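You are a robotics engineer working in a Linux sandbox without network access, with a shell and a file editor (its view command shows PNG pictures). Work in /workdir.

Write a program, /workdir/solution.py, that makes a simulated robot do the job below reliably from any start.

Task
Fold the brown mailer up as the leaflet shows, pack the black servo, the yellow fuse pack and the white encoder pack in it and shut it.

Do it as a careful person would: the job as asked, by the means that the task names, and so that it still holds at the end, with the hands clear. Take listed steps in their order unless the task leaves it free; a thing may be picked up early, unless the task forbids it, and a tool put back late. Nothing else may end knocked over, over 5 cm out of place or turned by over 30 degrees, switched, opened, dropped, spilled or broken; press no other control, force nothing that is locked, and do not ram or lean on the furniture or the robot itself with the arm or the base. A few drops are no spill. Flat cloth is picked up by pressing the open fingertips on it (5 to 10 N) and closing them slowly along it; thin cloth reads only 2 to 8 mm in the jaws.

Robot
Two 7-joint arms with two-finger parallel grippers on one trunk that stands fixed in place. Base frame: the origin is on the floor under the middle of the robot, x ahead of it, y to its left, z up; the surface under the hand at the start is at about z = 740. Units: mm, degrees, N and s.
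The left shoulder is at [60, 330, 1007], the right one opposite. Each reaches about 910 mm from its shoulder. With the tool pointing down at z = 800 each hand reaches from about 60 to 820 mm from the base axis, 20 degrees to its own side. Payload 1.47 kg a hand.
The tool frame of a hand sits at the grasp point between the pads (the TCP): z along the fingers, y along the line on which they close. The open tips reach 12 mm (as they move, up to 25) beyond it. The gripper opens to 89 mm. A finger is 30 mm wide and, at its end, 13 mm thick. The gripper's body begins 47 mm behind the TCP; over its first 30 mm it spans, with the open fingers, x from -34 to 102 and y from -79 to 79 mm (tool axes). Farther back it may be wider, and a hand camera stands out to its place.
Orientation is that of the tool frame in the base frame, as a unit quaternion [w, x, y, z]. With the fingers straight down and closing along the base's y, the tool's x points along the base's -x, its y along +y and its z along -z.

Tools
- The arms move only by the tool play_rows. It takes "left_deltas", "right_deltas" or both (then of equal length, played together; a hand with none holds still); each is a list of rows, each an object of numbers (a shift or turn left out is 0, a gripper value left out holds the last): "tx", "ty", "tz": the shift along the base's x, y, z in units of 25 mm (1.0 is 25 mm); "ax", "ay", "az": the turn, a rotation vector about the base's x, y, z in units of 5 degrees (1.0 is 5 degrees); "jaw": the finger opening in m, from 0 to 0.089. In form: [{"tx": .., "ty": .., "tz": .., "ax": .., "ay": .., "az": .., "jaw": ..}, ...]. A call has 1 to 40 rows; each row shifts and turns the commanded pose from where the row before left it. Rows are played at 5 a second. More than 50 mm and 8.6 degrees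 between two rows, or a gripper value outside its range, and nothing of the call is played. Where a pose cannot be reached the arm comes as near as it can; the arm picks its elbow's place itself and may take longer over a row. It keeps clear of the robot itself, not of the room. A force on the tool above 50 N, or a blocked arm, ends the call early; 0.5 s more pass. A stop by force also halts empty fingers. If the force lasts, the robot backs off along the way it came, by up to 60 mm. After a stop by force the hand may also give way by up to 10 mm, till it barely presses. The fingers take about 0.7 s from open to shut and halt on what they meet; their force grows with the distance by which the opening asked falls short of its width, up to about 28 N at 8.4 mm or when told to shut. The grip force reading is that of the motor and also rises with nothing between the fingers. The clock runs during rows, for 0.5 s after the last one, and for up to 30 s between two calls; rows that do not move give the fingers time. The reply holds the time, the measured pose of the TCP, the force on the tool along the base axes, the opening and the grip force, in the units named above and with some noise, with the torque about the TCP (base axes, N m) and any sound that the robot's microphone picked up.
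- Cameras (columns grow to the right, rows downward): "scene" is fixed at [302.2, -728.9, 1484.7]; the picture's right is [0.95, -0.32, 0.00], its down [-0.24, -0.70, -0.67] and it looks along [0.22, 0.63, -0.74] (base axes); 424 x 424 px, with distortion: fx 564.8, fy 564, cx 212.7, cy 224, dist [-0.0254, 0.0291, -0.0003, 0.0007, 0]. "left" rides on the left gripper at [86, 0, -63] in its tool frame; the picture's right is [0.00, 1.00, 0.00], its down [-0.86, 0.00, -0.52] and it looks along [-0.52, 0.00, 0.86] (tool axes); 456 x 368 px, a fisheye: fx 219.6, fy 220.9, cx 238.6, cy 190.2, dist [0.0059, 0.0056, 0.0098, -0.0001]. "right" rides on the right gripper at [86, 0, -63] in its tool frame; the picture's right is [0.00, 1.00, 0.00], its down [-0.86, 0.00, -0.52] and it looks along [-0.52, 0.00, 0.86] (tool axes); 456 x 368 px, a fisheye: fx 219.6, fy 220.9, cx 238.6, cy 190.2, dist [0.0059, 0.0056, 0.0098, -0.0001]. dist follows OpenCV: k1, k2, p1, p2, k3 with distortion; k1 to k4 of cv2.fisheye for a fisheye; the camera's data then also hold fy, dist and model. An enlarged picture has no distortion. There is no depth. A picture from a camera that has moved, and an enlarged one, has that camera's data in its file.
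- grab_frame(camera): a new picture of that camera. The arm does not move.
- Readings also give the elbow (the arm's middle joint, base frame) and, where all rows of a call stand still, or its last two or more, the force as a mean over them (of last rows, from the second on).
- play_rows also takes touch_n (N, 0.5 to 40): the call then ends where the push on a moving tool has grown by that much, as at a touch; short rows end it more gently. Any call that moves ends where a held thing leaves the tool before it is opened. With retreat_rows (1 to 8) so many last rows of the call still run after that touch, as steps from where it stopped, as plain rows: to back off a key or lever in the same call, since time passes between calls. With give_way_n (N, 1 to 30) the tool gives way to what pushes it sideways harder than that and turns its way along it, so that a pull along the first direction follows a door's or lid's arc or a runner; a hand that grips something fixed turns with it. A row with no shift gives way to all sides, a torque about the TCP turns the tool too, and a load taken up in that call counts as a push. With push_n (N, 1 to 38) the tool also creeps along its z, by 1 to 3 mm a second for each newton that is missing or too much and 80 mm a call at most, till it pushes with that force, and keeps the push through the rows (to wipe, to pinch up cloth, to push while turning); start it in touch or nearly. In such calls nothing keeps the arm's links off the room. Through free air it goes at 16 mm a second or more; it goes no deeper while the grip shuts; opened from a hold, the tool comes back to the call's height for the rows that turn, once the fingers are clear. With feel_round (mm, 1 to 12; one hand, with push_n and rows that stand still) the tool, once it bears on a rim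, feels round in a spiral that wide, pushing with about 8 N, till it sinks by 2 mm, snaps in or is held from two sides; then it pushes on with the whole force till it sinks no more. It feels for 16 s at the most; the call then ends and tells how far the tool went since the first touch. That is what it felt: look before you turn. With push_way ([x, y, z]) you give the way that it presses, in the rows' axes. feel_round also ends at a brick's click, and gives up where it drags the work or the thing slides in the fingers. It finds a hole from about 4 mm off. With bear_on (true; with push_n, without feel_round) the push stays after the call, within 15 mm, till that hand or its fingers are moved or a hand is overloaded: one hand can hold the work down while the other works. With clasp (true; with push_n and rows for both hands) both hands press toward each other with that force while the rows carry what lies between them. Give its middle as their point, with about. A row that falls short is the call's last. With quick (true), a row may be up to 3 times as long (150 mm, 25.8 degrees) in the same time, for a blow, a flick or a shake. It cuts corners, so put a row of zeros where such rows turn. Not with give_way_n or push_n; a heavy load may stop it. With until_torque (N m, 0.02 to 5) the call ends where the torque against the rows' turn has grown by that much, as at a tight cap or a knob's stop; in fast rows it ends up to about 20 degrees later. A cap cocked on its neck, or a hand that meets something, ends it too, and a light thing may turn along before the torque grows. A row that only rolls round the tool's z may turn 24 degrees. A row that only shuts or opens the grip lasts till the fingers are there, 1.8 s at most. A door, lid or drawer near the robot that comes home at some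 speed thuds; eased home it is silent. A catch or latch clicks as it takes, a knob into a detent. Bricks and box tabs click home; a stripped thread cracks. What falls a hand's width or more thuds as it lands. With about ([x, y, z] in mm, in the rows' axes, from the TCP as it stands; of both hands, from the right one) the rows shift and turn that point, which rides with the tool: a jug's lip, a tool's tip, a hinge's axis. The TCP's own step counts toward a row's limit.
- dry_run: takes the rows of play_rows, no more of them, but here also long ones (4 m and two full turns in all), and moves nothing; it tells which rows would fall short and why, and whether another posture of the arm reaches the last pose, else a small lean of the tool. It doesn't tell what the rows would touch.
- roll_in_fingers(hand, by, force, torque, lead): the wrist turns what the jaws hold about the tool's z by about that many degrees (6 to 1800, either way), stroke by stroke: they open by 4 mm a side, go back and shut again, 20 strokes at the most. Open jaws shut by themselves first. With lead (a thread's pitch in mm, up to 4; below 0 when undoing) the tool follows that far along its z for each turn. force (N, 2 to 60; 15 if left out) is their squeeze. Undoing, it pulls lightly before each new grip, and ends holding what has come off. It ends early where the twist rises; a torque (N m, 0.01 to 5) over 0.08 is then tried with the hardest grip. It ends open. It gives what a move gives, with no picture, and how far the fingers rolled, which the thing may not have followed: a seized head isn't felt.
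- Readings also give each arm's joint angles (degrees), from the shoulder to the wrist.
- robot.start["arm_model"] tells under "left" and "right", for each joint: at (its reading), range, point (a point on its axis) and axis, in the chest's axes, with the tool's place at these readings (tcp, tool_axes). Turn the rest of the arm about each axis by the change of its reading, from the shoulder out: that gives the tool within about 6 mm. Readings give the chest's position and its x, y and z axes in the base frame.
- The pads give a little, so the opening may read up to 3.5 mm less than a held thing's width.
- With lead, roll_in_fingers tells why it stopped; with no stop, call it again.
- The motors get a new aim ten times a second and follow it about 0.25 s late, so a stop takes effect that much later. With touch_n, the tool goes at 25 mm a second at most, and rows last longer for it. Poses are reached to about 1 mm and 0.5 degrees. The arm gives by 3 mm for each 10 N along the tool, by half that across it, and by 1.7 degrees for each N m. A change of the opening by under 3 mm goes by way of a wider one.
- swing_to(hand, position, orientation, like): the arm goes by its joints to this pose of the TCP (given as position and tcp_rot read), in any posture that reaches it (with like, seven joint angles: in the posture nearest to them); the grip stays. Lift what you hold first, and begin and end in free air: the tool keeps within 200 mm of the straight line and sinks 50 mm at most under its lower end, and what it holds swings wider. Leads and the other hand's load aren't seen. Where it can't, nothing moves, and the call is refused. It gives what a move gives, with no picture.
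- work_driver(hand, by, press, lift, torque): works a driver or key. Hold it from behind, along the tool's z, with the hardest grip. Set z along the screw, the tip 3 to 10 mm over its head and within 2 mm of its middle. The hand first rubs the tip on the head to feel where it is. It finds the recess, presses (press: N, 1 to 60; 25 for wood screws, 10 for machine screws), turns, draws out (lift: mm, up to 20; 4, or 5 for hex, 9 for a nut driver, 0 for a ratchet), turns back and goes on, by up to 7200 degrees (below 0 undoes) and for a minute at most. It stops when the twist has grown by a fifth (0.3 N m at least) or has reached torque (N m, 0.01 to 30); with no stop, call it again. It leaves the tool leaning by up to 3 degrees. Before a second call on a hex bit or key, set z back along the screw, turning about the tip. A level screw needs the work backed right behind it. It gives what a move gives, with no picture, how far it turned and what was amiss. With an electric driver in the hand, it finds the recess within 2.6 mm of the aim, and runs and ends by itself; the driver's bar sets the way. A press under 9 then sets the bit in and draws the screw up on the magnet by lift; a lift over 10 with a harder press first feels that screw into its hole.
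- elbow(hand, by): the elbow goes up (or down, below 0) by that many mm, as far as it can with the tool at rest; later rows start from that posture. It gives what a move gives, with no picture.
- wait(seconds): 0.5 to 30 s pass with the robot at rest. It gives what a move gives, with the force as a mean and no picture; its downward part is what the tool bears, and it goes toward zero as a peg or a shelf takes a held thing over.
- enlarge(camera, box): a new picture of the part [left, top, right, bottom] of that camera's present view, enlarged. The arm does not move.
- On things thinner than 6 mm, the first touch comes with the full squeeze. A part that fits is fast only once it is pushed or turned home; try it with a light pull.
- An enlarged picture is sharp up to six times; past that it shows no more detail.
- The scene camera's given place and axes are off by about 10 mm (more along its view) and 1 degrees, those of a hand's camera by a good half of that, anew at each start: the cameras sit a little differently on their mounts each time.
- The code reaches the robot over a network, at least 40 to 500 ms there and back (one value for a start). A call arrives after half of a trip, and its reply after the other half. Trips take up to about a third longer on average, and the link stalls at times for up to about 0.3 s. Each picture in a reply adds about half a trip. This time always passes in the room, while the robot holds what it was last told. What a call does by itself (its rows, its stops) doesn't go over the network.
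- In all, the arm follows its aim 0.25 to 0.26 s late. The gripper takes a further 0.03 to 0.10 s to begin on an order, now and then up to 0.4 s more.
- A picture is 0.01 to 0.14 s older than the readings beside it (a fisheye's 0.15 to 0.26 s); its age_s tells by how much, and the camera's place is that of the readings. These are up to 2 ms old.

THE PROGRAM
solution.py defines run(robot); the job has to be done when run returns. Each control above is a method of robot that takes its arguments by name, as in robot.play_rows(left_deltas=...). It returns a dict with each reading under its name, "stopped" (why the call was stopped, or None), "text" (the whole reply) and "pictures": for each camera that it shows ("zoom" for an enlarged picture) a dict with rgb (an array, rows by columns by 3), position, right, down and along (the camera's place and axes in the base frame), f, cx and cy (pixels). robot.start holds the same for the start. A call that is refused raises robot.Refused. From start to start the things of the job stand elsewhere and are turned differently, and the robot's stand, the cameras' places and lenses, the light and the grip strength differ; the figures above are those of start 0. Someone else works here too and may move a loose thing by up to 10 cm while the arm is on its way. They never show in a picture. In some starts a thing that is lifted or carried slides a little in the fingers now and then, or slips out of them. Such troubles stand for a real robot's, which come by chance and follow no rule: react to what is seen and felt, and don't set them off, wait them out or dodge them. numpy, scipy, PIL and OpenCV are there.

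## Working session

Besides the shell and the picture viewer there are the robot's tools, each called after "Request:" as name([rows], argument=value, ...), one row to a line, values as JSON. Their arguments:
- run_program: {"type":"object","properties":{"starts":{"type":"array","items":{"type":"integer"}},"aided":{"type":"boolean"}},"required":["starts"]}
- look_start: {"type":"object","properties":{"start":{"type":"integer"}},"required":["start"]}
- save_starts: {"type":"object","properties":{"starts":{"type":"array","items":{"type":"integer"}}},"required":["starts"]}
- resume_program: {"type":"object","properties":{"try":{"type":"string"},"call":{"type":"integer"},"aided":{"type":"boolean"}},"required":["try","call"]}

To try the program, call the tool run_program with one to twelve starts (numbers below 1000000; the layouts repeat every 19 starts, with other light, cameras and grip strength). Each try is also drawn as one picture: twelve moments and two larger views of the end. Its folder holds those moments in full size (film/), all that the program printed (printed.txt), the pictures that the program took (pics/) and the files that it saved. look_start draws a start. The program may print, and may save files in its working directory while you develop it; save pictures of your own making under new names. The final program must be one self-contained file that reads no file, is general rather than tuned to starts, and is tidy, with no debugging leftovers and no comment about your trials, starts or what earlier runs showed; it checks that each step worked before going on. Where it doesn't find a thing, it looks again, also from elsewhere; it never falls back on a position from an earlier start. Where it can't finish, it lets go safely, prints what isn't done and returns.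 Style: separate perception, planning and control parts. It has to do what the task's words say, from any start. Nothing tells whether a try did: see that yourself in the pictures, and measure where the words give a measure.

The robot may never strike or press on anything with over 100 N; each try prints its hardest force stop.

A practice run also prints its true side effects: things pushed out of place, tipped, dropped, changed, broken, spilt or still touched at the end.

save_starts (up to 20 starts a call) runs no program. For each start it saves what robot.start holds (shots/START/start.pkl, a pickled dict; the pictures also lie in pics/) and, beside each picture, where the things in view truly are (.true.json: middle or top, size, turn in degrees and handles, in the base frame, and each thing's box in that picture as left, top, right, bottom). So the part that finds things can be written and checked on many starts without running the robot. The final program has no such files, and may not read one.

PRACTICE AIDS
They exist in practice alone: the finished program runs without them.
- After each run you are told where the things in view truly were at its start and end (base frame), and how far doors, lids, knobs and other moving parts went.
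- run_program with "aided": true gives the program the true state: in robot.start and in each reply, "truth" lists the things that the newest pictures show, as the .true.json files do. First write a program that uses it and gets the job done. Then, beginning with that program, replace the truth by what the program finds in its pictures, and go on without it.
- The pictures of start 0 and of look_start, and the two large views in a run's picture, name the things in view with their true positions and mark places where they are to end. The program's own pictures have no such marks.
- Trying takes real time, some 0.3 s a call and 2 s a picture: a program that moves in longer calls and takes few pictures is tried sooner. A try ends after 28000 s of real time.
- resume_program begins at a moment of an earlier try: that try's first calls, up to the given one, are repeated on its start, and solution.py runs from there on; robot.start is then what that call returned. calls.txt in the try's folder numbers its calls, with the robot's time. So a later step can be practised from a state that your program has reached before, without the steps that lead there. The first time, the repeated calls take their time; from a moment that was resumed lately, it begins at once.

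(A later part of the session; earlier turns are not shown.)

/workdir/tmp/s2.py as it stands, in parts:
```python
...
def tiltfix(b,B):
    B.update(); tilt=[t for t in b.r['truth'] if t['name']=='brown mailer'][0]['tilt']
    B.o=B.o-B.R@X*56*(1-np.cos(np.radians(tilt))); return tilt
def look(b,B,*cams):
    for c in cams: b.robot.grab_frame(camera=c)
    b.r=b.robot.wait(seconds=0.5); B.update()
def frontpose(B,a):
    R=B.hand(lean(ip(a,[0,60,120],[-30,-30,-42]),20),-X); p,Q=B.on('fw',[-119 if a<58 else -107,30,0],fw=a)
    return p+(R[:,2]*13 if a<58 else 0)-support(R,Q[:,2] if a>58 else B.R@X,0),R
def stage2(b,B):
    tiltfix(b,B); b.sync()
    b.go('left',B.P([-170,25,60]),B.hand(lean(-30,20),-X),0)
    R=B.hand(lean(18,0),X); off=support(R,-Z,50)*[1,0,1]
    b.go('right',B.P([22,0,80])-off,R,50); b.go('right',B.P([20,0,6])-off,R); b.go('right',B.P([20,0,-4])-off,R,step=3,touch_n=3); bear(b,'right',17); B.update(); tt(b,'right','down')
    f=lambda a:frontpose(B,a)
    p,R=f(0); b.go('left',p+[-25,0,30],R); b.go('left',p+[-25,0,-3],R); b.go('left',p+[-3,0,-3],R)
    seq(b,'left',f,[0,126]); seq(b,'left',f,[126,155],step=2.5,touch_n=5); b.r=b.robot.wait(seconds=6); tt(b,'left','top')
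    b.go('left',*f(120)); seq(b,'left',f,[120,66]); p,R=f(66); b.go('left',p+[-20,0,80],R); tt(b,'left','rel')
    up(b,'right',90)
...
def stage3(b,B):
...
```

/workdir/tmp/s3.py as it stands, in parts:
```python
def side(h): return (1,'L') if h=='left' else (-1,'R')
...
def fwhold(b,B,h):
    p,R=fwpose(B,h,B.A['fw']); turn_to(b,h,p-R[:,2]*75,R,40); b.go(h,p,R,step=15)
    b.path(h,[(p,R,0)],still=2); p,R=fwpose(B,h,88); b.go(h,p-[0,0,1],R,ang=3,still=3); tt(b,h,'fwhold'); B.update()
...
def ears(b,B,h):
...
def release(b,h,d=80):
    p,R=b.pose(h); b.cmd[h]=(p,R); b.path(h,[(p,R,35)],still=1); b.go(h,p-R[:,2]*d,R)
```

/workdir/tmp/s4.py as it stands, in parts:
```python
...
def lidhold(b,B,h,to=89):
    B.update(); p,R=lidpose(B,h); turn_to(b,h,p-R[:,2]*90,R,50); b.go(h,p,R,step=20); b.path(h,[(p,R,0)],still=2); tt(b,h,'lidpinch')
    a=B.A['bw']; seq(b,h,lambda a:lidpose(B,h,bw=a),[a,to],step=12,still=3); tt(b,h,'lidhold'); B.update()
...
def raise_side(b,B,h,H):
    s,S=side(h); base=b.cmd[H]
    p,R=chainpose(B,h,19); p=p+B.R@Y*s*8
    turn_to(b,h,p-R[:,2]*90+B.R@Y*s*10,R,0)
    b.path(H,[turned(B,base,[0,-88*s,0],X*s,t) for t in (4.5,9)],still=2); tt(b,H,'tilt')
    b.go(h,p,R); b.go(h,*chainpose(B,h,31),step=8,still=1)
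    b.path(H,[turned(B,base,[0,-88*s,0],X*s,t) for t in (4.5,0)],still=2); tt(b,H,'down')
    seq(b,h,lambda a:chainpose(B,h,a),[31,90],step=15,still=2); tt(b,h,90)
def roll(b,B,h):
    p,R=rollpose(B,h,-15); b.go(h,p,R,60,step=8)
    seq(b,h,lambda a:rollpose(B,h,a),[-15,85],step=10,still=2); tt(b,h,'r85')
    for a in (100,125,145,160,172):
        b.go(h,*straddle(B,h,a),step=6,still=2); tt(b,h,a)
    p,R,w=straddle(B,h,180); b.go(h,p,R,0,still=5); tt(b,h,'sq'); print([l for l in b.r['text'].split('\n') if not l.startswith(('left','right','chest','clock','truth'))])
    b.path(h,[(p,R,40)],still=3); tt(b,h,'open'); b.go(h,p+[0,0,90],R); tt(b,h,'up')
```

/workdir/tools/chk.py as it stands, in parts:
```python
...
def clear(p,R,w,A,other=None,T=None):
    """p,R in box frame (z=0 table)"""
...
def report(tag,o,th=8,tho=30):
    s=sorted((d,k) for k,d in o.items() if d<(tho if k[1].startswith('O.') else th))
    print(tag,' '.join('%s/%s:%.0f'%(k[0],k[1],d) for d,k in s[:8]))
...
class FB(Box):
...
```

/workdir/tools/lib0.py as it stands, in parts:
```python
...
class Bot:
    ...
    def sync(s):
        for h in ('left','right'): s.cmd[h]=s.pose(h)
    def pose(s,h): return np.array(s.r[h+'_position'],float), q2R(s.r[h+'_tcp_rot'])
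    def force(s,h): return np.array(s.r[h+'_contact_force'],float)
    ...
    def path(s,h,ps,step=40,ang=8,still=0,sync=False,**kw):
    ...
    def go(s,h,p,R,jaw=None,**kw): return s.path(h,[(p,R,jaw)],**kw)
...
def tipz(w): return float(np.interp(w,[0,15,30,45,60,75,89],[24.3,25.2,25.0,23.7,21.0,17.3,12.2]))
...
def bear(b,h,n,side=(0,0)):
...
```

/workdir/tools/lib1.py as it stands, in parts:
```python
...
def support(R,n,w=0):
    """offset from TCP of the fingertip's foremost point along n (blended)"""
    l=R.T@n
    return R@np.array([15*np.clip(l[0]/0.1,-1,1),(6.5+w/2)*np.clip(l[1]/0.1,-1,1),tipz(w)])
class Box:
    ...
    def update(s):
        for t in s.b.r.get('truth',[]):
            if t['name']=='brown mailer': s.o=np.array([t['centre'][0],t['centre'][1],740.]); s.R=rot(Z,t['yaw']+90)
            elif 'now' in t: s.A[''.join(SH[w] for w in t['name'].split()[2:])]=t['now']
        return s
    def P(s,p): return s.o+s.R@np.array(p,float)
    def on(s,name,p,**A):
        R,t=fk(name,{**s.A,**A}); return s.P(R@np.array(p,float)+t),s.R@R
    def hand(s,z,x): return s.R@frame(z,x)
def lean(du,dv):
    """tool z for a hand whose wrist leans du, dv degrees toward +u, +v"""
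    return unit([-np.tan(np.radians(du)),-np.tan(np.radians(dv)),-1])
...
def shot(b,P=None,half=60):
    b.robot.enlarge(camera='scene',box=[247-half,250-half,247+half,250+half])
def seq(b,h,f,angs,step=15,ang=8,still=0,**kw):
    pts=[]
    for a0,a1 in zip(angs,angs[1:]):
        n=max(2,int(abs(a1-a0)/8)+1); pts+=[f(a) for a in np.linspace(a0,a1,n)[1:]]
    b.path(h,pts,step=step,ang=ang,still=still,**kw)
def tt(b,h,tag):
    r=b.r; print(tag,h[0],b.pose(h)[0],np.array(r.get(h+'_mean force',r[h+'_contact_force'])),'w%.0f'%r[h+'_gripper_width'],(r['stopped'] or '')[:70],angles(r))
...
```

View /workdir/runs/035_start9/film.png

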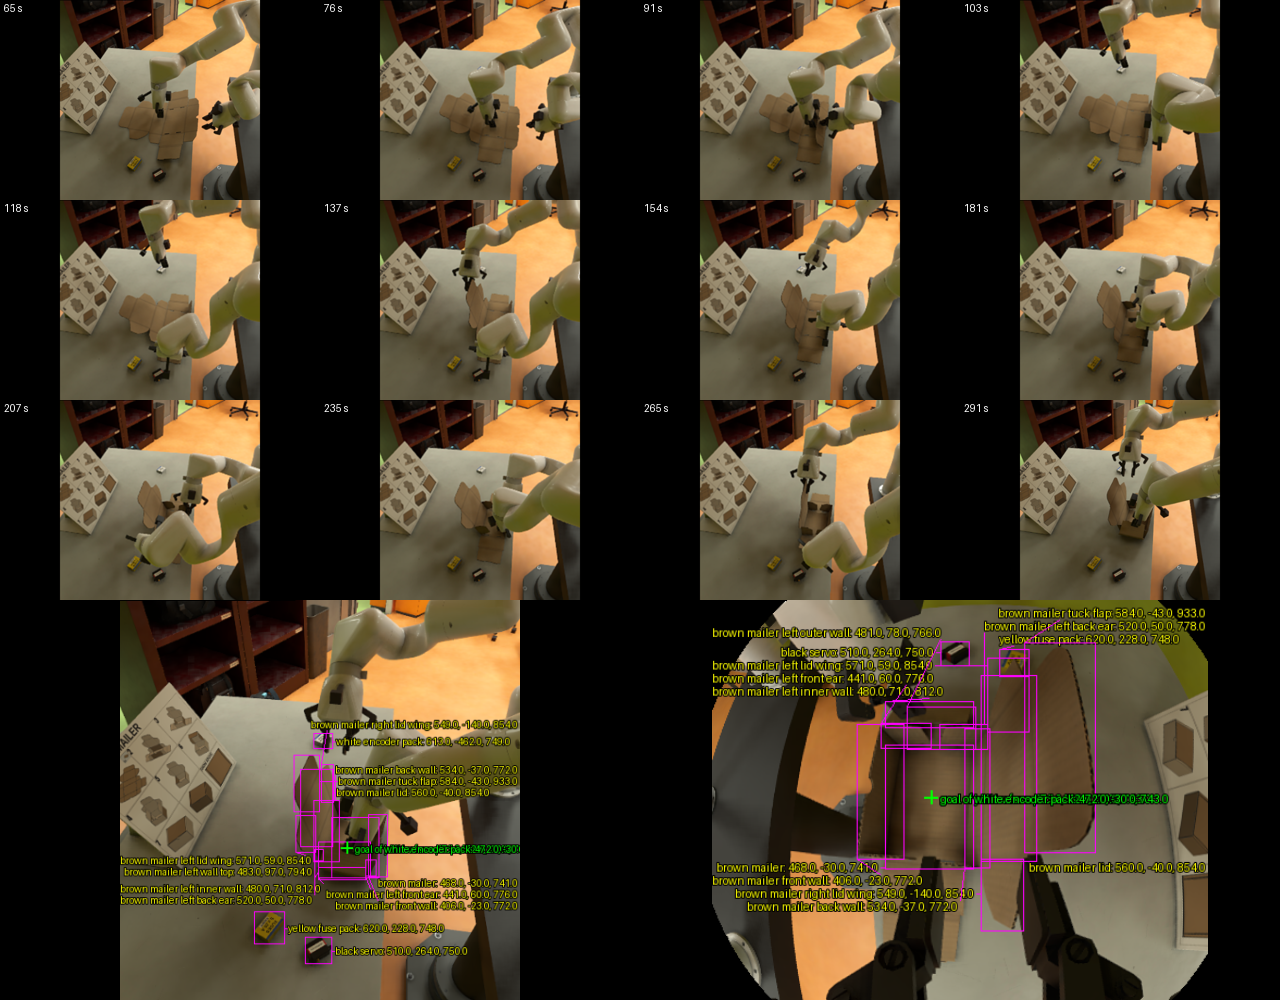

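```bash
cd /workdir; cat runs/035_start9/calls.txt | cut -c1-160 | tail -70; ls runs/035_start9/pics; ls start0/pics; ls tmp pics | head -80
```

```text
69 140.6 s grab_frame
70 140.8 s grab_frame
71 141.9 s wait
72 143.3 s play_rows
73 145.1 s play_rows
74 146.6 s play_rows
75 148.6 s play_rows
76 154.4 s play_rows
77 154.5 s grab_frame
78 155.6 s wait
79 156.8 s play_rows
80 158.4 s play_rows
81 166.9 s play_rows
82 170.1 s play_rows
83 173.1 s play_rows
84 181.1 s play_rows
85 184.1 s play_rows
86 185.5 s play_rows
87 186.8 s play_rows
88 188.0 s play_rows
89 189.4 s play_rows
90 189.5 s grab_frame
91 190.6 s wait
92 196.0 s play_rows
93 197.6 s play_rows
94 199.2 s play_rows
95 201.1 s play_rows
96 206.7 s play_rows
97 206.8 s grab_frame
98 207.9 s wait
99 208.9 s play_rows
100 210.5 s play_rows
101 220.7 s play_rows
102 224.0 s play_rows
103 227.0 s play_rows
104 235.0 s play_rows
105 238.0 s play_rows
106 239.4 s play_rows
107 240.8 s play_rows
108 242.0 s play_rows
109 244.1 s play_rows
110 244.2 s grab_frame
111 244.3 s grab_frame
112 245.5 s wait
113 251.0 s play_rows
114 252.6 s play_rows
115 254.2 s play_rows
116 257.2 s play_rows
117 258.7 s play_rows
118 260.1 s play_rows
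119 261.3 s play_rows
120 263.1 s play_rows
121 264.9 s play_rows
122 268.6 s play_rows
123 270.2 s play_rows
124 273.6 s play_rows
125 275.5 s play_rows
126 277.1 s play_rows
127 278.4 s play_rows
128 279.8 s play_rows
129 281.0 s play_rows
130 282.2 s play_rows
131 284.0 s play_rows
132 285.8 s play_rows
133 287.1 s play_rows
134 288.5 s play_rows
135 289.8 s play_rows
136 289.9 s grab_frame
137 291.0 s wait
138 291.1 s enlarge
070_right.json
070_right.png
090_left.json
090_left.png
091_right.json
091_right.png
100_right.json
100_right.png
115_left.json
115_left.png
124_left.json
124_left.png
139_left.json
139_left.png
140_right.json
140_right.png
168_left.json
168_left.png
170_zoom.json
170_zoom.png
000_left.json
000_left.png
000_right.json
000_right.png
000_scene.json
000_scene.png
pics:

tmp:
a.png
b.png
c1.py
e.py
g.py
s1.py
s2.py
s3.py
s4.py
scenes0.png
scenes12.png
```

```bash
cd /workdir; cat tools/mk.sh; cat > tmp/e.py <<'E'
def txt(b): return [l[:200] for l in b.r['text'].split('\n') if not l.startswith(('left','right','chest','clock','truth','stops so'))]
def run(robot):
    b=Bot(robot); B=Box(b); h='left'; tt(b,h,'start')
    p,R=b.pose(h)
    for k in range(1,6):
        b.go(h,p-[0,0,1.5*k],R,step=1,still=2); tt(b,h,k); print(txt(b))
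        if b.r['stopped'] or b.force(h)[2]>30: break
    p,R=b.pose(h);b.cmd[h]=(p,R)
    b.path(h,[(p,R,40)],still=3); tt(b,h,'open'); b.go(h,p+[0,0,90],R); tt(b,h,'up'); look(b,B,'left','right'); tt(b,h,'up')
E
sh tools/mk.sh
```

```text
cd /workdir; cat tools/lib0.py tools/lib1.py tmp/s?.py tmp/e.py > solution.py; python3 -c "import ast;ast.parse(open('solution.py').read())"
```

Request:
resume_program(try="035_start9", call=131, aided=true)

```text
start 9: the program ran to its end; ended at 292 s after 10 calls; force stops 0; side effects: mailer lid is still touched; mailer flap is still touched; picture: runs/036_start9/film.png
truly, at the start (base frame, mm): brown mailer middle [539.0, -54.0, 741.0], turned -90.0 degrees; black servo middle [510.0, 264.0, 750.0], turned 41.0 degrees; brown mailer inside top [543.0, -54.0, 743.0], turned -90.0 degrees; yellow fuse pack middle [620.0, 228.0, 748.0], turned 67.0 degrees; white encoder pack middle [613.0, -462.0, 749.0], turned -114.0 degrees; brown mailer left front ear middle [452.0, 56.0, 741.0], turned to -0.0 degrees (shut 90.0, open 0.0); brown mailer left inner wall middle [538.0, 135.0, 741.0], turned to 0.0 degrees (shut 90.0, open 0.0); brown mailer left wall top middle [538.0, 101.0, 741.0], turned to 0.0 degrees (shut 90.0, open 0.0); brown mailer left outer wall middle [538.0, 66.0, 741.0], turned to -0.0 degrees (shut 90.0, open 0.0); brown mailer right front ear middle [453.0, -164.0, 741.0], turned to -0.0 degrees (shut 90.0, open 0.0); brown mailer right outer wall middle [539.0, -174.0, 741.0], turned to -0.0 degrees (shut 90.0, open 0.0); brown mailer right wall top middle [539.0, -209.0, 741.0], turned to 0.0 degrees (shut 90.0, open 0.0); brown mailer front wall middle [451.0, -54.0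, 741.0], turned to 0.0 degrees (shut 90.0, open 0.0); brown mailer right inner wall middle [540.0, -243.0, 741.0], turned to 0.0 degrees (shut 90.0, open 0.0); brown mailer left back ear middle [625.0, 57.0, 741.0], turned to 0.0 degrees (shut 90.0, open 0.0); brown mailer right back ear middle [626.0, -163.0, 741.0], turned to 0.0 degrees (shut 90.0, open 0.0)
truly, at the end (base frame, mm): brown mailer middle [472.0, -25.0, 742.0], turned -92.0 degrees; black servo middle [510.0, 264.0, 750.0], turned 41.0 degrees; brown mailer inside top [476.0, -25.0, 744.0], turned -92.0 degrees; yellow fuse pack middle [620.0, 228.0, 748.0], turned 67.0 degrees; white encoder pack middle [613.0, -462.0, 749.0], turned -114.0 degrees; brown mailer left inner wall middle [475.0, 74.0, 809.0], turned to 70.0 degrees (shut 90.0, open 0.0); brown mailer right lid wing middle [528.0, -127.0, 862.0], turned to 0.2 degrees (shut 90.0, open 0.0); brown mailer tuck flap middle [532.0, -26.0, 943.0], turned to 0.1 degrees (shut 90.0, open 0.0); brown mailer left lid wing middle [535.0, 74.0, 860.0], turned to 0.1 degrees (shut 90.0, open 0.0); brown mailer lid middle [532.0, -27.0, 861.0], turned to 2.5 degrees (shut 90.0, open 0.0); brown mailer left wall top middle [476.0, 103.0, 795.0], turned to 36.9 degrees (shut 90.0, open 0.0); brown mailer left front ear middle [437.0, 63.0, 776.0], turned to 87.1 degrees (shut 90.0, open 0.0); brown mailer left back ear middle [508.0, 59.0, 774.0], turned to 89.5 degrees (shut 90.0, open 0.0); brown mailer left outer wall middle [476.0, 83.0, 767.0], turned to 51.7 degrees (shut 90.0, open 0.0); brown mailer front wall middle [409.0, -22.0, 773.0], turned to 78.7 degrees (shut 90.0, open 0.0); brown mailer back wall middle [530.0, -27.0, 774.0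], turned to 86.8 degrees (shut 90.0, open 0.0)
truly, parts that move: brown mailer left front ear turns from 90 (shut) to 0 (open) degrees: -0 at the start, -1.3 to 167.4 on the way, 87.1 at the end; brown mailer left inner wall turns from 90 (shut) to 0 (open) degrees: 0 at the start, 0 to 117.8 on the way, 70 at the end; brown mailer left wall top turns from 90 (shut) to 0 (open) degrees: 0 at the start, -0.3 to 72 on the way, 36.9 at the end; brown mailer left outer wall turns from 90 (shut) to 0 (open) degrees: -0 at the start, -0 to 90.5 on the way, 51.7 at the end; brown mailer right front ear turns from 90 (shut) to 0 (open) degrees: -0 at the start, -1.3 to 164.6 on the way, 93.1 at the end; brown mailer right outer wall turns from 90 (shut) to 0 (open) degrees: -0 at the start, -0 to 7.9 on the way, 7.9 at the end; brown mailer right wall top turns from 90 (shut) to 0 (open) degrees: 0 at the start, -0.3 to 0.7 on the way, 0.7 at the end; brown mailer front wall turns from 90 (shut) to 0 (open) degrees: 0 at the start, 0 to 134.6 on the way, 78.7 at the end
start l [464.2  60.  788.4] [-0.   0.1  4.1] w9  M471,-25,742/-92.0/0 bw=87 fw=81 Lbe=90 Lfe=90 Liw=118 Low=90 Lwt=62 lid=3
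1 l [464.3  59.9 788.3] [-1.4  2.1  7.7] w9  M471,-26,742/-92.0/1 bw=87 fw=82 Lbe=90 Lfe=90 Liw=118 Low=90 Lwt=62 lid=3
[]
2 l [464.4  59.8 788.3] [-1.8  1.3  9.4] w9  M472,-26,742/-92.0/1 bw=87 fw=82 Lbe=90 Lfe=90 Liw=118 Low=90 Lwt=62 lid=3
[]
3 l [464.5  59.7 788.3] [-3.4  2.  13.6] w9  M472,-26,742/-92.0/1 bw=87 fw=82 Lbe=90 Lfe=90 Liw=118 Low=90 Lwt=62 lid=3
[]
4 l [464.6  59.6 788.3] [-4.4  3.2 15.7] w9  M472,-26,742/-92.0/1 bw=87 fw=82 Lbe=90 Lfe=90 Liw=118 Low=90 Lwt=62 lid=3
[]
5 l [465.   59.5 788.6] [-5.7  4.4 20.1] w9  M472,-26,742/-92.0/1 bw=87 fw=82 Lbe=90 Lfe=90 Liw=118 Low=90 Lwt=62 lid=3
[]
open l [465.4  59.2 788.8] [-0.2 -0.6  0.5] w40  M472,-25,742/-92.0/0 bw=87 fw=82 Lbe=90 Lfe=89 Liw=102 Low=89 Lwt=56 lid=2
up l [464.6  59.7 869.4] [ 0.4  0.1 -1. ] w40  M472,-25,742/-92.0/0 bw=87 fw=79 Lbe=90 Lfe=87 Liw=70 Low=52 Lwt=37 lid=2
up l [464.3  60.  869.1] [-0.1  0.  -0. ] w40  M472,-25,742/-92.0/0 bw=87 fw=79 Lbe=90 Lfe=87 Liw=70 Low=52 Lwt=37 lid=2
```

```bash
cd /workdir; cat > tmp/e.py <<'E'
def txt(b): return [l[:200] for l in b.r['text'].split('\n') if not l.startswith(('left','right','chest','clock','truth','stops so'))]
def run(robot):
    b=Bot(robot); B=Box(b)
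    tiltfix(b,B); b.sync()
    b.go('left',B.P([-170,25,60]),B.hand(lean(-30,20),-X),0)
    R=B.hand(lean(18,0),X); off=support(R,-Z,50)*[1,0,1]
    b.go('right',B.P([22,0,80])-off,R,50); b.go('right',B.P([22,0,6])-off,R); b.go('right',B.P([22,0,-4])-off,R,step=3,touch_n=3); bear(b,'right',17); B.update(); tt(b,'right','down')
    f=lambda a:frontpose(B,a)
    p,R=f(0); b.go('left',p+[-25,0,30],R); b.go('left',p+[-25,0,-3],R); b.go('left',p+[-3,0,-3],R)
    seq(b,'left',f,[0,126])
    def rest(tag):
        b.go('left',*f(120)); seq(b,'left',f,[120,70],still=2); tt(b,'left','   rest '+tag); seq(b,'left',f,[70,126])
    seq(b,'left',f,[126,155],step=2.5,touch_n=5); b.r=b.robot.wait(seconds=3); tt(b,'left','top'); rest('3s')
    seq(b,'left',f,[126,155],step=2.5,touch_n=5); b.r=b.robot.wait(seconds=30); tt(b,'left','top'); rest('30s')
    for a in (146,152,158,164):
        seq(b,'left',f,[126,a],step=2.5,still=15); tt(b,'left',a); F=np.linalg.norm(b.force('left')); rest(str(a))
        if F>22: break
E
sh tools/mk.sh
```

```text
(no output)
```

Request:
resume_program(try="025_start9", call=34, aided=true)

```text
start 9: the program ran to its end; ended at 178 s after 36 calls; force stops 1, the hardest at 50 N; side effects: mailer is still touched; picture: runs/037_start9/film.png
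truly, at the start (base frame, mm): brown mailer middle [539.0, -54.0, 741.0], turned -90.0 degrees; black servo middle [510.0, 264.0, 750.0], turned 41.0 degrees; brown mailer inside top [543.0, -54.0, 743.0], turned -90.0 degrees; yellow fuse pack middle [620.0, 228.0, 748.0], turned 67.0 degrees; white encoder pack middle [613.0, -462.0, 749.0], turned -114.0 degrees; brown mailer left front ear middle [452.0, 56.0, 741.0], turned to -0.0 degrees (shut 90.0, open 0.0); brown mailer left inner wall middle [538.0, 135.0, 741.0], turned to 0.0 degrees (shut 90.0, open 0.0); brown mailer left wall top middle [538.0, 101.0, 741.0], turned to 0.0 degrees (shut 90.0, open 0.0); brown mailer left outer wall middle [538.0, 66.0, 741.0], turned to -0.0 degrees (shut 90.0, open 0.0); brown mailer right front ear middle [453.0, -164.0, 741.0], turned to -0.0 degrees (shut 90.0, open 0.0); brown mailer right outer wall middle [539.0, -174.0, 741.0], turned to -0.0 degrees (shut 90.0, open 0.0); brown mailer right wall top middle [539.0, -209.0, 741.0], turned to 0.0 degrees (shut 90.0, open 0.0); brown mailer front wall middle [451.0, -54.0, 741.0], turned to 0.0 degrees (shut 90.0, open 0.0); brown mailer right inner wall middle [540.0, -243.0, 741.0], turned to 0.0 degrees (shut 90.0, open 0.0); brown mailer left back ear middle [625.0, 57.0, 741.0], turned to 0.0 degrees (shut 90.0, open 0.0); brown mailer right back ear middle [626.0, -163.0, 741.0], turned to 0.0 degrees (shut 90.0, open 0.0)
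truly, at the end (base frame, mm): brown mailer middle [515.0, -19.0, 741.0], turned -102.0 degrees; black servo middle [510.0, 264.0, 750.0], turned 41.0 degrees; brown mailer inside top [519.0, -20.0, 743.0], turned -102.0 degrees; yellow fuse pack middle [620.0, 228.0, 748.0], turned 67.0 degrees; white encoder pack middle [613.0, -462.0, 749.0], turned -114.0 degrees; brown mailer front wall middle [457.0, -6.0, 773.0], turned to 84.3 degrees (shut 90.0, open 0.0); brown mailer right front ear middle [432.0, -113.0, 771.0], turned to -3.9 degrees (shut 90.0, open 0.0); brown mailer back wall middle [598.0, -37.0, 756.0], turned to 26.3 degrees (shut 90.0, open 0.0); brown mailer right outer wall middle [489.0, -136.0, 742.0], turned to 0.0 degrees (shut 90.0, open 0.0); brown mailer left front ear middle [479.0, 102.0, 771.0], turned to -3.9 degrees (shut 90.0, open 0.0); brown mailer left outer wall middle [541.0, 99.0, 742.0], turned to 0.0 degrees (shut 90.0, open 0.0); brown mailer right back ear middle [573.0, -144.0, 755.0], turned to 0.3 degrees (shut 90.0, open 0.0); brown mailer right wall top middle [482.0, -170.0, 742.0], turned to -0.0 degrees (shut 90.0, open 0.0); brown mailer left back ear middle [620.0, 71.0, 755.0], turned to 0.1 degrees (shut 90.0, open 0.0); brown mailer left wall top middle [548.0, 133.0, 742.0], turned to -0.0 degrees (shut 90.0, open 0.0); brown mailer right inner wall middle [475.0, -203.0, 742.0], turned to -0.0 degrees (shut 90.0, open 0.0)
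truly, parts that move: brown mailer left front ear turns from 90 (shut) to 0 (open) degrees: -0 at the start, -15.9 to -0 on the way, -3.9 at the end; brown mailer left inner wall turns from 90 (shut) to 0 (open) degrees: 0 at the start, 0 to 0 on the way, 0 at the end; brown mailer left wall top turns from 90 (shut) to 0 (open) degrees: 0 at the start, 0 to 0 on the way, -0 at the end; brown mailer left outer wall turns from 90 (shut) to 0 (open) degrees: -0 at the start, -0 to 1.1 on the way, 0 at the end; brown mailer right front ear turns from 90 (shut) to 0 (open) degrees: -0 at the start, -15.9 to -0 on the way, -3.9 at the end; brown mailer right outer wall turns from 90 (shut) to 0 (open) degrees: -0 at the start, -0 to 1.1 on the way, 0 at the end; brown mailer right wall top turns from 90 (shut) to 0 (open) degrees: 0 at the start, -0.1 to 0 on the way, -0 at the end; brown mailer front wall turns from 90 (shut) to 0 (open) degrees: 0 at the start, 0 to 142.2 on the way, 84.3 at the end
down r [487.  -24.6 768.6] [-1.  -0.4 16.7] w51  M473,-24,741/-92.0/0 bw=26 fw=1
top l [427.7   4.9 790.8] [-0.6  0.3  2.9] w0  M475,-23,741/-93.0/0 bw=26 fw=134 Lfe=-1 Rfe=-1
   rest 3s l [374.1  20.4 797.2] [ 0.1 -0.1  0.2] w0  M475,-23,741/-93.0/0 bw=26 fw=76 Lfe=-1 Rfe=-1
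top l [429.9   5.7 789.5] [-1.9  0.8  3.7] w0  M475,-23,741/-93.0/0 bw=26 fw=137 Lfe=-4 Rfe=-4
   rest 30s l [374.5  19.6 797.1] [-0.3 -0.4 -0.2] w0  M475,-23,741/-92.0/0 bw=26 fw=81 Lfe=-1 Rfe=-1
146 l [448.2   7.2 797.1] [-8.  -0.   3.2] w0  M475,-23,741/-93.0/0 bw=26 fw=142 Lfe=-16 Rfe=-16
   rest 146 l [373.8  19.  797.3] [ 0.1  0.2 -0. ] w0  M475,-23,741/-93.0/0 bw=26 fw=84 Lfe=-3 Rfe=-3
!! left off 0 ['stopped in row 18 (right hand): the force on the tool passed its limit at 50 N (the readings are from after the stop); the commanded pose is now the measured one']
152 l [448.    5.8 794.5] [-0.4 -0.2  2.6] w0 stopped in row 18 (right hand): the force on the tool passed its limit M483,-22,741/-94.0/0 bw=26 fw=139 Lfe=-10 lid=-1 Rfe=-10
   rest 152 l [374.4  20.7 798.9] [-0.1 -0.1  0.1] w0  M484,-21,741/-95.0/0 bw=26 fw=84 Lfe=-4 lid=-1 Rfe=-4
158 l [454.8   8.4 795.3] [-13.2   1.6  11.7] w0  M509,-19,741/-101.0/0 bw=26 fw=120 Lfe=-4 lid=-1 Rfe=-4
   rest 158 l [374.4  20.7 798.7] [-0.  -0.2  0.2] w0  M509,-19,741/-101.0/0 bw=26 fw=84 Lfe=-4 lid=-1 Rfe=-4
164 l [456.2   7.8 795.1] [-17.3   3.6  21. ] w0  M516,-20,741/-102.0/0 bw=26 fw=115 Lfe=-4 Rfe=-4
   rest 164 l [374.4  21.  798.6] [0.2 0.1 0.1] w0  M515,-19,741/-102.0/0 bw=26 fw=84 Lfe=-4 Rfe=-4
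```

```bash
cd /workdir; cat > tmp/c1.py <<'E'
exec(open('/workdir/tools/chk.py').read())
def ip(a,k,v): return float(np.interp(a,k,v))
B=FB(bw=26)
for hu,hv,hl,wv,wl in [(20,0,(18,0),30,(-42,20)),(24,-30,(18,-15),30,(-26,20)),(26,-25,(22,-15),30,(-26,25)),(26,-25,(22,-20),25,(-25,25))]:
    R=B.hand(lean(*hl),X); H=(np.array([hu,hv,2.8])-support(R,-Z,50),R,50)
    print(hu,hv,hl,wv,wl,H[0]); 
    for a in (120,135,150):
        A=dict(bw=26,fw=a)
        R=B.hand(lean(*wl),-X); p,Q=B.on('fw',[-107,wv,0],fw=a); p=p-support(R,Q[:,2],0)
        report(' %d %s'%(a,p),clear(p,R,0,A,H),th=4,tho=45)
    report('  holder',clear(*H,A))
E
python3 tmp/c1.py
```

```text
20 0 (18, 0) 30 (-42, 20) [12.8  0.  29.1]
 120 [-58.9  26.9  56.8] pad+/fw:1 pad-/fw:1 pad+/O.pad-:33 pad-/O.pad-:33 pad+/O.back-:40 pad-/O.back-:41 pad-/O.link-:43 pad+/O.link-:43
 135 [-48.1  26.9  49. ] pad+/fw:0 pad-/fw:2 pad+/O.pad-:20 pad-/O.pad-:21 pad+/O.back-:27 pad-/O.back-:29 back+/O.pad-:31 back-/O.pad-:33
 150 [-16.8  33.6  56.9] pad-/O.pad-:-1 pad+/O.pad-:-1 pad+/O.back-:0 pad+/fw:1 pad-/O.back-:1 pad-/fw:2 pad-/O.link-:5 back-/O.pad-:6
  holder pad+/fw:-2 pad-/fw:-2 pad+/base:1 pad-/base:1 pad+/table:3 pad-/table:3 back+/fw:5 back-/fw:5
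24 -30 (18, -15) 30 (-26, 20) [16.5 -6.4 36.3]
 120 [-55.5  29.3  63.4] pad+/fw:1 pad-/fw:1 pad+/O.pad-:32 pad-/O.pad-:32 pad+/O.back-:38 pad-/O.back-:39 back+/O.pad-:43 back-/O.pad-:44
 135 [-44.7  29.3  55.6] pad+/fw:1 pad-/fw:2 pad+/O.pad-:19 pad-/O.pad-:20 pad+/O.back-:26 pad-/O.back-:27 back+/O.pad-:30 back-/O.pad-:32
 150 [-36.3  29.3  45.2] pad+/fw:0 pad-/fw:2 pad+/O.pad-:8 pad-/O.pad-:9 pad+/O.back-:18 pad-/O.back-:18 back+/O.pad-:19 back-/O.pad-:21
  holder pad-/fw:-3 pad+/base:1 pad+/fw:2 pad+/table:3 back-/fw:5
26 -25 (22, -15) 30 (-26, 25) [20.3 -1.5 36.7]
 120 [-55.3  30.9  63.7] pad+/fw:1 pad-/fw:2 pad+/O.pad-:34 pad-/O.pad-:36 pad+/O.back-:41 pad-/O.back-:43 back+/O.pad-:44
 135 [-44.5  30.9  55.8] pad+/fw:1 pad-/fw:2 pad+/O.pad-:21 pad-/O.pad-:23 pad+/O.back-:29 pad-/O.back-:30 back+/O.pad-:31 back-/O.pad-:35
 150 [-36.1  30.9  45.5] pad+/fw:0 pad-/fw:3 pad+/O.pad-:11 pad-/O.pad-:11 back+/O.pad-:21 pad+/O.back-:22 pad-/O.back-:22 back-/O.pad-:24
  holder pad-/fw:-1 pad+/base:0 pad+/table:3 pad+/fw:5 cam/lid:8
26 -25 (22, -20) 25 (-25, 25) [20.1 -4.5 38.6]
 120 [-55.   26.1  64. ] pad+/fw:1 pad-/fw:2 pad+/O.pad-:32 pad-/O.pad-:34 pad+/O.back-:40 pad-/O.back-:42 back+/O.pad-:42
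 135 [-44.2  26.1  56.2] pad+/fw:1 pad-/fw:2 pad+/O.pad-:20 pad-/O.pad-:22 pad+/O.back-:29 back+/O.pad-:30 pad-/O.back-:30 back-/O.pad-:34
 150 [-35.8  26.1  45.9] pad+/fw:0 pad-/fw:3 pad+/O.pad-:11 pad-/O.pad-:12 back+/O.pad-:21 back-/O.pad-:23 pad+/O.back-:23 pad-/O.back-:24
  holder pad-/fw:-2 pad+/base:0 pad+/table:3 pad+/fw:5
```

```bash
cd /workdir; cat > tmp/c1.py <<'E'
exec(open('/workdir/tools/chk.py').read())
def ip(a,k,v): return float(np.interp(a,k,v))
B=FB(bw=26)
for hu,hv,hl,wv,wl in [(48,-10,(10,0),25,(-26,20)),(48,-15,(12,0),25,(-26,20)),(50,-15,(8,0),25,(-26,20)),]:
    R=B.hand(lean(*hl),X); H=(np.array([hu,hv,2.8])-support(R,-Z,50)*[1,0,1],R,50)
    print(hu,hv,hl,wv,wl,H[0]); 
    for a in (120,150):
        A=dict(bw=28,fw=a)
        R=B.hand(lean(*wl),-X); p,Q=B.on('fw',[-107,wv,0],fw=a); p=p-support(R,Q[:,2],0)
        report(' %d %s'%(a,p),clear(p,R,0,A,H),th=4,tho=55)
    report('  holder',clear(*H,A),th=20)
E
python3 tmp/c1.py
```

```text
48 -10 (10, 0) 25 (-26, 20) [ 37.2 -10.   27.9]
 120 [-55.5  24.3  63.4] pad+/fw:1 pad-/fw:1 body/O.box:54 box/O.box:54 link-/O.box:55
 150 [-36.3  24.3  45.2] pad+/fw:0 pad-/fw:2 pad+/O.pad-:34 pad-/O.pad-:35 body/O.box:35 body2/O.box:35 box/O.body2:40 box/O.box:40
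  holder pad+/base:0 pad-/base:0 pad+/table:3 pad-/table:3 pad+/bw:7 pad-/bw:7 back+/base:10 back-/base:10
48 -15 (12, 0) 25 (-26, 20) [ 38.1 -15.   28.2]
 120 [-55.5  24.3  63.4] pad+/fw:1 pad-/fw:1
 150 [-36.3  24.3  45.2] pad+/fw:0 pad-/fw:2 pad-/O.pad-:35 pad+/O.pad-:35 body/O.box:39 body2/O.box:40 pad+/O.back-:42 pad-/O.back-:42
  holder pad+/base:0 pad-/base:0 pad+/table:3 pad-/table:3 pad+/bw:7 pad-/bw:7 back+/base:10 back-/base:10
50 -15 (8, 0) 25 (-26, 20) [ 38.3 -15.   27.5]
 120 [-55.5  24.3  63.4] pad+/fw:1 pad-/fw:1 link-/O.box:52 body/O.box:52
 150 [-36.3  24.3  45.2] pad+/fw:0 pad-/fw:2 body/O.box:33 body2/O.box:34 pad+/O.pad-:36 pad-/O.pad-:36 box/O.body2:38 pad+/O.back-:42
  holder pad+/base:0 pad-/base:0 pad+/table:3 pad-/table:3 pad+/bw:5 pad-/bw:5 back+/base:10 back-/base:10
```

```bash
cd /workdir; python3 - <<'E'
s=open('tmp/s2.py').read()
s=s.replace("ip(a,[0,60,120],[-30,-30,-42]),20),-X); p,Q=B.on('fw',[-119 if a<58 else -107,30,0],fw=a)","ip(a,[0,60,120],[-30,-30,-23]),20),-X); p,Q=B.on('fw',[-119 if a<58 else -107,25,0],fw=a)")
s=s.replace("R=B.hand(lean(18,0),X)","R=B.hand(lean(12,0),X)").replace("B.P([22,0,80])","B.P([46,-15,80])").replace("B.P([20,0,6])","B.P([46,-15,6])").replace("B.P([20,0,-4])","B.P([46,-15,-4])")
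s=s.replace("seq(b,'left',f,[0,126]); seq(b,'left',f,[126,155],step=2.5,touch_n=5); b.r=b.robot.wait(seconds=6); tt(b,'left','top')",
"seq(b,'left',f,[0,130])\n    for a0,a1 in ((130,144),(144,149),(149,153)):\n        seq(b,'left',f,[a0,a1],step=2.5,still=3); tt(b,'left',a1)\n    b.r=b.robot.wait(seconds=5); tt(b,'left','top')")
s=s.replace("b.go('left',*f(120)); seq(b,'left',f,[120,66])","seq(b,'left',f,[150,66])")
open('tmp/s2.py','w').write(s)
E
cat >> tmp/s4.py <<'E'
def txt(b): return [l[:200] for l in b.r['text'].split('\n') if not l.startswith(('left','right','chest','clock','truth','stops so'))]
E
cat > tmp/e.py <<'E'
def run(robot):
    b=Bot(robot); B=Box(b)
    stage2(b,B); stage3(b,B); look(b,B,'left','right')
    fwhold(b,B,'left'); ears(b,B,'right')
    release(b,'left'); b.go('left',B.P([-60,200,170]),b.cmd['left'][1]); look(b,B,'left')
    fwhold(b,B,'right'); ears(b,B,'left')
    release(b,'right'); b.go('right',B.P([-40,-160,230]),b.cmd['right'][1]); look(b,B,'left','right'); tt(b,'right','free')
    lidhold(b,B,'right'); raise_side(b,B,'left','right'); roll(b,B,'left'); release(b,'right'); look(b,B,'left'); tt(b,'right','free'); shot(b,half=75)
E
sh tools/mk.sh
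```

```text
(no output)
```

Request:
resume_program(try="025_start9", call=34, aided=true)

```text
start 9: the program ran to its end; ended at 298 s after 106 calls; force stops 0; side effects: none; picture: runs/038_start9/film.png
truly, at the start (base frame, mm): brown mailer middle [539.0, -54.0, 741.0], turned -90.0 degrees; black servo middle [510.0, 264.0, 750.0], turned 41.0 degrees; brown mailer inside top [543.0, -54.0, 743.0], turned -90.0 degrees; yellow fuse pack middle [620.0, 228.0, 748.0], turned 67.0 degrees; white encoder pack middle [613.0, -462.0, 749.0], turned -114.0 degrees; brown mailer left front ear middle [452.0, 56.0, 741.0], turned to -0.0 degrees (shut 90.0, open 0.0); brown mailer left inner wall middle [538.0, 135.0, 741.0], turned to 0.0 degrees (shut 90.0, open 0.0); brown mailer left wall top middle [538.0, 101.0, 741.0], turned to 0.0 degrees (shut 90.0, open 0.0); brown mailer left outer wall middle [538.0, 66.0, 741.0], turned to -0.0 degrees (shut 90.0, open 0.0); brown mailer right front ear middle [453.0, -164.0, 741.0], turned to -0.0 degrees (shut 90.0, open 0.0); brown mailer right outer wall middle [539.0, -174.0, 741.0], turned to -0.0 degrees (shut 90.0, open 0.0); brown mailer right wall top middle [539.0, -209.0, 741.0], turned to 0.0 degrees (shut 90.0, open 0.0); brown mailer front wall middle [451.0, -54.0, 741.0], turned to 0.0 degrees (shut 90.0, open 0.0); brown mailer right inner wall middle [540.0, -243.0, 741.0], turned to 0.0 degrees (shut 90.0, open 0.0); brown mailer left back ear middle [625.0, 57.0, 741.0], turned to 0.0 degrees (shut 90.0, open 0.0); brown mailer right back ear middle [626.0, -163.0, 741.0], turned to 0.0 degrees (shut 90.0, open 0.0)
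truly, at the end (base frame, mm): brown mailer middle [476.0, -26.0, 741.0], turned -99.0 degrees; black servo middle [510.0, 264.0, 750.0], turned 41.0 degrees; brown mailer inside top [480.0, -27.0, 743.0], turned -99.0 degrees; yellow fuse pack middle [620.0, 228.0, 748.0], turned 67.0 degrees; white encoder pack middle [613.0, -462.0, 749.0], turned -114.0 degrees; brown mailer left inner wall middle [491.0, 71.0, 812.0], turned to 43.7 degrees (shut 90.0, open 0.0); brown mailer left wall top middle [495.0, 99.0, 794.0], turned to 55.9 degrees (shut 90.0, open 0.0); brown mailer left front ear middle [456.0, 63.0, 773.0], turned to 87.9 degrees (shut 90.0, open 0.0); brown mailer left lid wing middle [584.0, 59.0, 854.0], turned to 0.1 degrees (shut 90.0, open 0.0); brown mailer left back ear middle [531.0, 52.0, 778.0], turned to 88.4 degrees (shut 90.0, open 0.0); brown mailer left outer wall middle [492.0, 81.0, 766.0], turned to 51.1 degrees (shut 90.0, open 0.0); brown mailer right lid wing middle [553.0, -140.0, 854.0], turned to 0.2 degrees (shut 90.0, open 0.0); brown mailer tuck flap middle [593.0, -44.0, 932.0], turned to 0.0 degrees (shut 90.0, open 0.0); brown mailer lid middle [568.0, -40.0, 853.0], turned to 1.2 degrees (shut 90.0, open 0.0); brown mailer front wall middle [418.0, -18.0, 773.0], turned to 86.4 degrees (shut 90.0, open 0.0); brown mailer back wall middle [542.0, -36.0, 771.0], turned to 71.1 degrees (shut 90.0, open 0.0)
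truly, parts that move: brown mailer left front ear turns from 90 (shut) to 0 (open) degrees: -0 at the start, -27.1 to 164.8 on the way, 87.9 at the end; brown mailer left inner wall turns from 90 (shut) to 0 (open) degrees: 0 at the start, -0.4 to 76.6 on the way, 43.7 at the end; brown mailer left wall top turns from 90 (shut) to 0 (open) degrees: 0 at the start, -0.3 to 99.1 on the way, 55.9 at the end; brown mailer left outer wall turns from 90 (shut) to 0 (open) degrees: -0 at the start, -0 to 90.5 on the way, 51.1 at the end; brown mailer right front ear turns from 90 (shut) to 0 (open) degrees: -0 at the start, -27.1 to 160.8 on the way, 90.6 at the end; brown mailer right outer wall turns from 90 (shut) to 0 (open) degrees: -0 at the start, -0 to 8.2 on the way, 8.2 at the end; brown mailer right wall top turns from 90 (shut) to 0 (open) degrees: 0 at the start, -0.2 to 0 on the way, -0.2 at the end; brown mailer front wall turns from 90 (shut) to 0 (open) degrees: 0 at the start, 0 to 146.2 on the way, 86.4 at the end
Rfe=-12
be0 r [ 551.8 -178.4  777. ] [ 0.1 -0.7 -0.3] w0  M480,-22,742/-94.0/0 bw=67 fw=88 Lbe=-1 Lfe=-12 Rbe=4
ears r [ 448.6 -184.1  856.5] [0.6 0.6 0.2] w0  M480,-22,742/-94.0/0 bw=58 fw=88 Lbe=-1 Lfe=-12 Rbe=92 Rfe=91
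fwhold r [419.9 -73.2 791.2] [0.2 0.3 2.5] w3  M482,-22,742/-94.0/0 bw=59 fw=88 Lfe=-12 Rbe=92 Rfe=91
be0 l [577.5 122.2 773.8] [0.8 1.4 0.5] w0  M482,-23,741/-94.0/0 bw=59 fw=88 Lbe=4 Rbe=92 Rfe=91
ears l [471.6 139.8 855.7] [ 0.1 -0.4 -0.3] w0  M481,-23,741/-94.0/0 bw=58 fw=88 Lbe=94 Lfe=93 Rbe=92 Rfe=91
free r [ 431.5 -178.   969.3] [ 0.1 -0.2 -0.2] w35  M481,-23,741/-94.0/0 bw=58 fw=87 Lbe=94 Lfe=93 Rbe=92 Rfe=91
lidpinch r [624.7 -93.3 888.4] [-0.3  0.1  0.2] w3  M481,-23,742/-94.0/0 bw=58 fw=87 Lbe=94 Lfe=93 Rbe=92
lidhold r [535.2 -86.7 915.9] [ 0.2 -0.3  0.1] w3  M477,-22,742/-94.0/1 bw=86 Lbe=94 Lfe=93 lid=3 Rbe=92 Rfe=91
tilt r [ 533.  -113.6  917.1] [-0.3  0.2  0.2] w3  M477,-24,755/-94.0/9 bw=87 fw=86 lid=3 Rbe=92 Rfe=91 Row=8
down r [534.9 -85.8 914.7] [-0.1 -0.2  0. ] w3  M478,-21,742/-94.0/0 bw=86 Lbe=94 Lfe=93 Liw=8 Low=23 Lwt=8 lid=3 Rbe=92 Rfe=91
90 l [478.6  78.2 878.9] [0.1 0.7 0.1] w0  M479,-22,742/-94.0/0 bw=87 fw=86 Lbe=94 Lfe=93 Liw=5 Low=88 Lwt=6 lid=3 Rbe=92
r85 l [476.1  55.4 836.3] [-0.2  0.4  1.2] w60  M478,-22,742/-93.0/0 bw=87 fw=86 Lbe=94 Lfe=93 Liw=12 Low=90 Lwt=71 lid=2 Rbe=92
100 l [475.9  46.3 819.8] [-0.   0.   1.1] w63  M478,-22,742/-94.0/0 bw=87 fw=86 Lbe=94 Lfe=93 Liw=9 Low=90 Lwt=92 lid=2 Rbe=92
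125 l [475.4  45.1 806.3] [0.  1.5 3.8] w46  M478,-22,742/-94.0/0 bw=87 fw=86 Lbe=91 Lfe=91 Liw=23 Low=90 Lwt=99 lid=3 Rbe=92
145 l [475.4  49.9 795.5] [0.6 1.3 3.5] w35  M478,-22,742/-94.0/0 bw=87 fw=86 Lbe=91 Lfe=90 Liw=44 Low=90 Lwt=99 lid=3 Rbe=92
160 l [475.9  54.9 791.1] [-0.4  1.7  5.5] w25  M478,-23,742/-94.0/0 bw=87 fw=86 Lbe=90 Lfe=90 Liw=60 Low=90 Lwt=99 lid=2 Rbe=92
172 l [476.1  57.7 791.3] [-1.9  1.3 10.6] w22  M478,-22,742/-94.0/0 bw=87 fw=86 Lbe=90 Lfe=90 Liw=71 Low=89 Lwt=92 lid=2 Rbe=92
sq l [476.5  58.9 791.5] [-1.6 -0.3 11.6] w20  M479,-22,742/-94.0/0 bw=87 fw=86 Lbe=90 Lfe=90 Liw=77 Low=89 Lwt=88 lid=2 Rbe=92
[]
open l [476.4  60.4 791.9] [-0.3 -0.6  0.8] w40  M479,-20,742/-94.0/0 bw=87 fw=86 Lbe=89 Lfe=89 Liw=72 Low=88 Lwt=80 lid=2 Rbe=92
up l [476.7  62.7 876.5] [-0.4 -0.4  1.5] w39  M478,-21,742/-94.0/0 bw=87 fw=86 Lbe=88 Lfe=88 Liw=44 Low=52 Lwt=56 lid=2 Rbe=92
free r [ 532.6 -143.1  970.3] [0.2 0.  0. ] w35  M476,-26,741/-99.0/0 bw=71 fw=86 Lbe=88 Lfe=88 Liw=44 Low=51 Lwt=56 lid=1
```

```bash
cd /workdir; head -12 runs/038_start9/printed.txt
```

```text
down r [510.1 -40.7 766.8] [-0.3 -0.8 16.6] w51  M475,-24,741/-92.0/0 bw=25 fw=1 lid=-1
144 l [434.5   2.  792.7] [-5.4  1.8  4.5] w0  M476,-24,741/-92.0/0 bw=25 fw=139 Lfe=-8 lid=-1 Rfe=-8
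149 l [436.8   2.  789.9] [-6.8  1.4  7.3] w0  M476,-24,741/-92.0/0 bw=25 fw=143 Lfe=-17 lid=-1 Rfe=-17
153 l [438.6   1.9 787.8] [-6.9  1.6  8.6] w0  M476,-24,741/-92.0/0 bw=25 fw=146 Lfe=-24 lid=-1 Rfe=-24
top l [439.    1.9 787.4] [-5.9  1.6  7.6] w0  M476,-24,741/-92.0/0 bw=25 fw=146 Lfe=-27 lid=-1 Rfe=-27
rel l [353.9  16.6 878.7] [ 0.   0.2 -0.5] w0  M476,-24,741/-92.0/0 bw=25 fw=86 Lfe=-12 lid=-1 Rfe=-12
   (held thing left) right stopped in row 3 (righ
TILTED
flaphold l [483.3 169.8 764.4] [-0.7 -0.9 16. ] w72  M480,-23,742/-94.0/0 bw=24 fw=86 Lfe=-12
90 r [540.6 -95.4 954.9] [ 0.7 -0.2 -0.3] w0  M479,-22,755/-94.0/6 bw=86 Lfe=-12 Liw=2 Low=2 Lwt=2 lid=8
136 r [399.8 -75.3 906.9] [0.2 0.2 0.5] w0  M479,-23,742/-95.0/0 fw=86 Lbe=-1 Lfe=-12 lid=7 Rfe=-12
rel r [ 626.6 -161.3  947.1] [-0.2  0.5  0.4] w0  M479,-23,742/-95.0/0 fw=86 Lbe=-1 Lfe=-12 lid=1
```

```bash
cd /workdir; tail -18 runs/038_start9/calls.txt; cat > tmp/e.py <<'E'
def strad(B,h,t,r,vo=90):
    s,S=side(h); R=B.hand(lean(-10,0),-X); t=np.radians(t)
    vi=81.1-r*np.sin(t)-1.4*np.cos(t); z=64-r*np.cos(t)+1.4*np.sin(t); w=vo-vi
    return B.P([0,s*(vi+vo)/2,z+2.6])-R[:,2]*tipz(w),R,w
def run(robot):
    b=Bot(robot); B=Box(b); h='left'; tt(b,h,'start')
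    for t,r in ((45,48),(35,52),(28,55),(23,56)):
        b.go(h,*strad(B,h,t,r),step=6,still=2); tt(b,h,t)
    for t,r in ((16,53),(10,51.5)):
        b.go(h,*strad(B,h,t,r),step=6,still=2); tt(b,h,t); print(txt(b))
    p,R,w=strad(B,h,0,51); b.go(h,p,R,0,still=5); tt(b,h,'sq'); print(txt(b))
    b.go(h,p-[0,0,3],R,0,still=2,step=1.5); tt(b,h,'dn'); print(txt(b))
    b.path(h,[(p,R,40)],still=3); tt(b,h,'open'); b.go(h,p+[0,0,90],R); tt(b,h,'up')
E
sh tools/mk.sh
```

```text
123 268.6 s play_rows
124 270.0 s play_rows
125 274.6 s play_rows
126 276.2 s play_rows
127 279.6 s play_rows
128 281.4 s play_rows
129 282.9 s play_rows
130 284.3 s play_rows
131 285.7 s play_rows
132 287.4 s play_rows
133 289.2 s play_rows
134 292.1 s play_rows
135 294.0 s play_rows
136 295.2 s play_rows
137 296.4 s play_rows
138 296.5 s grab_frame
139 297.6 s wait
140 297.7 s enlarge
```

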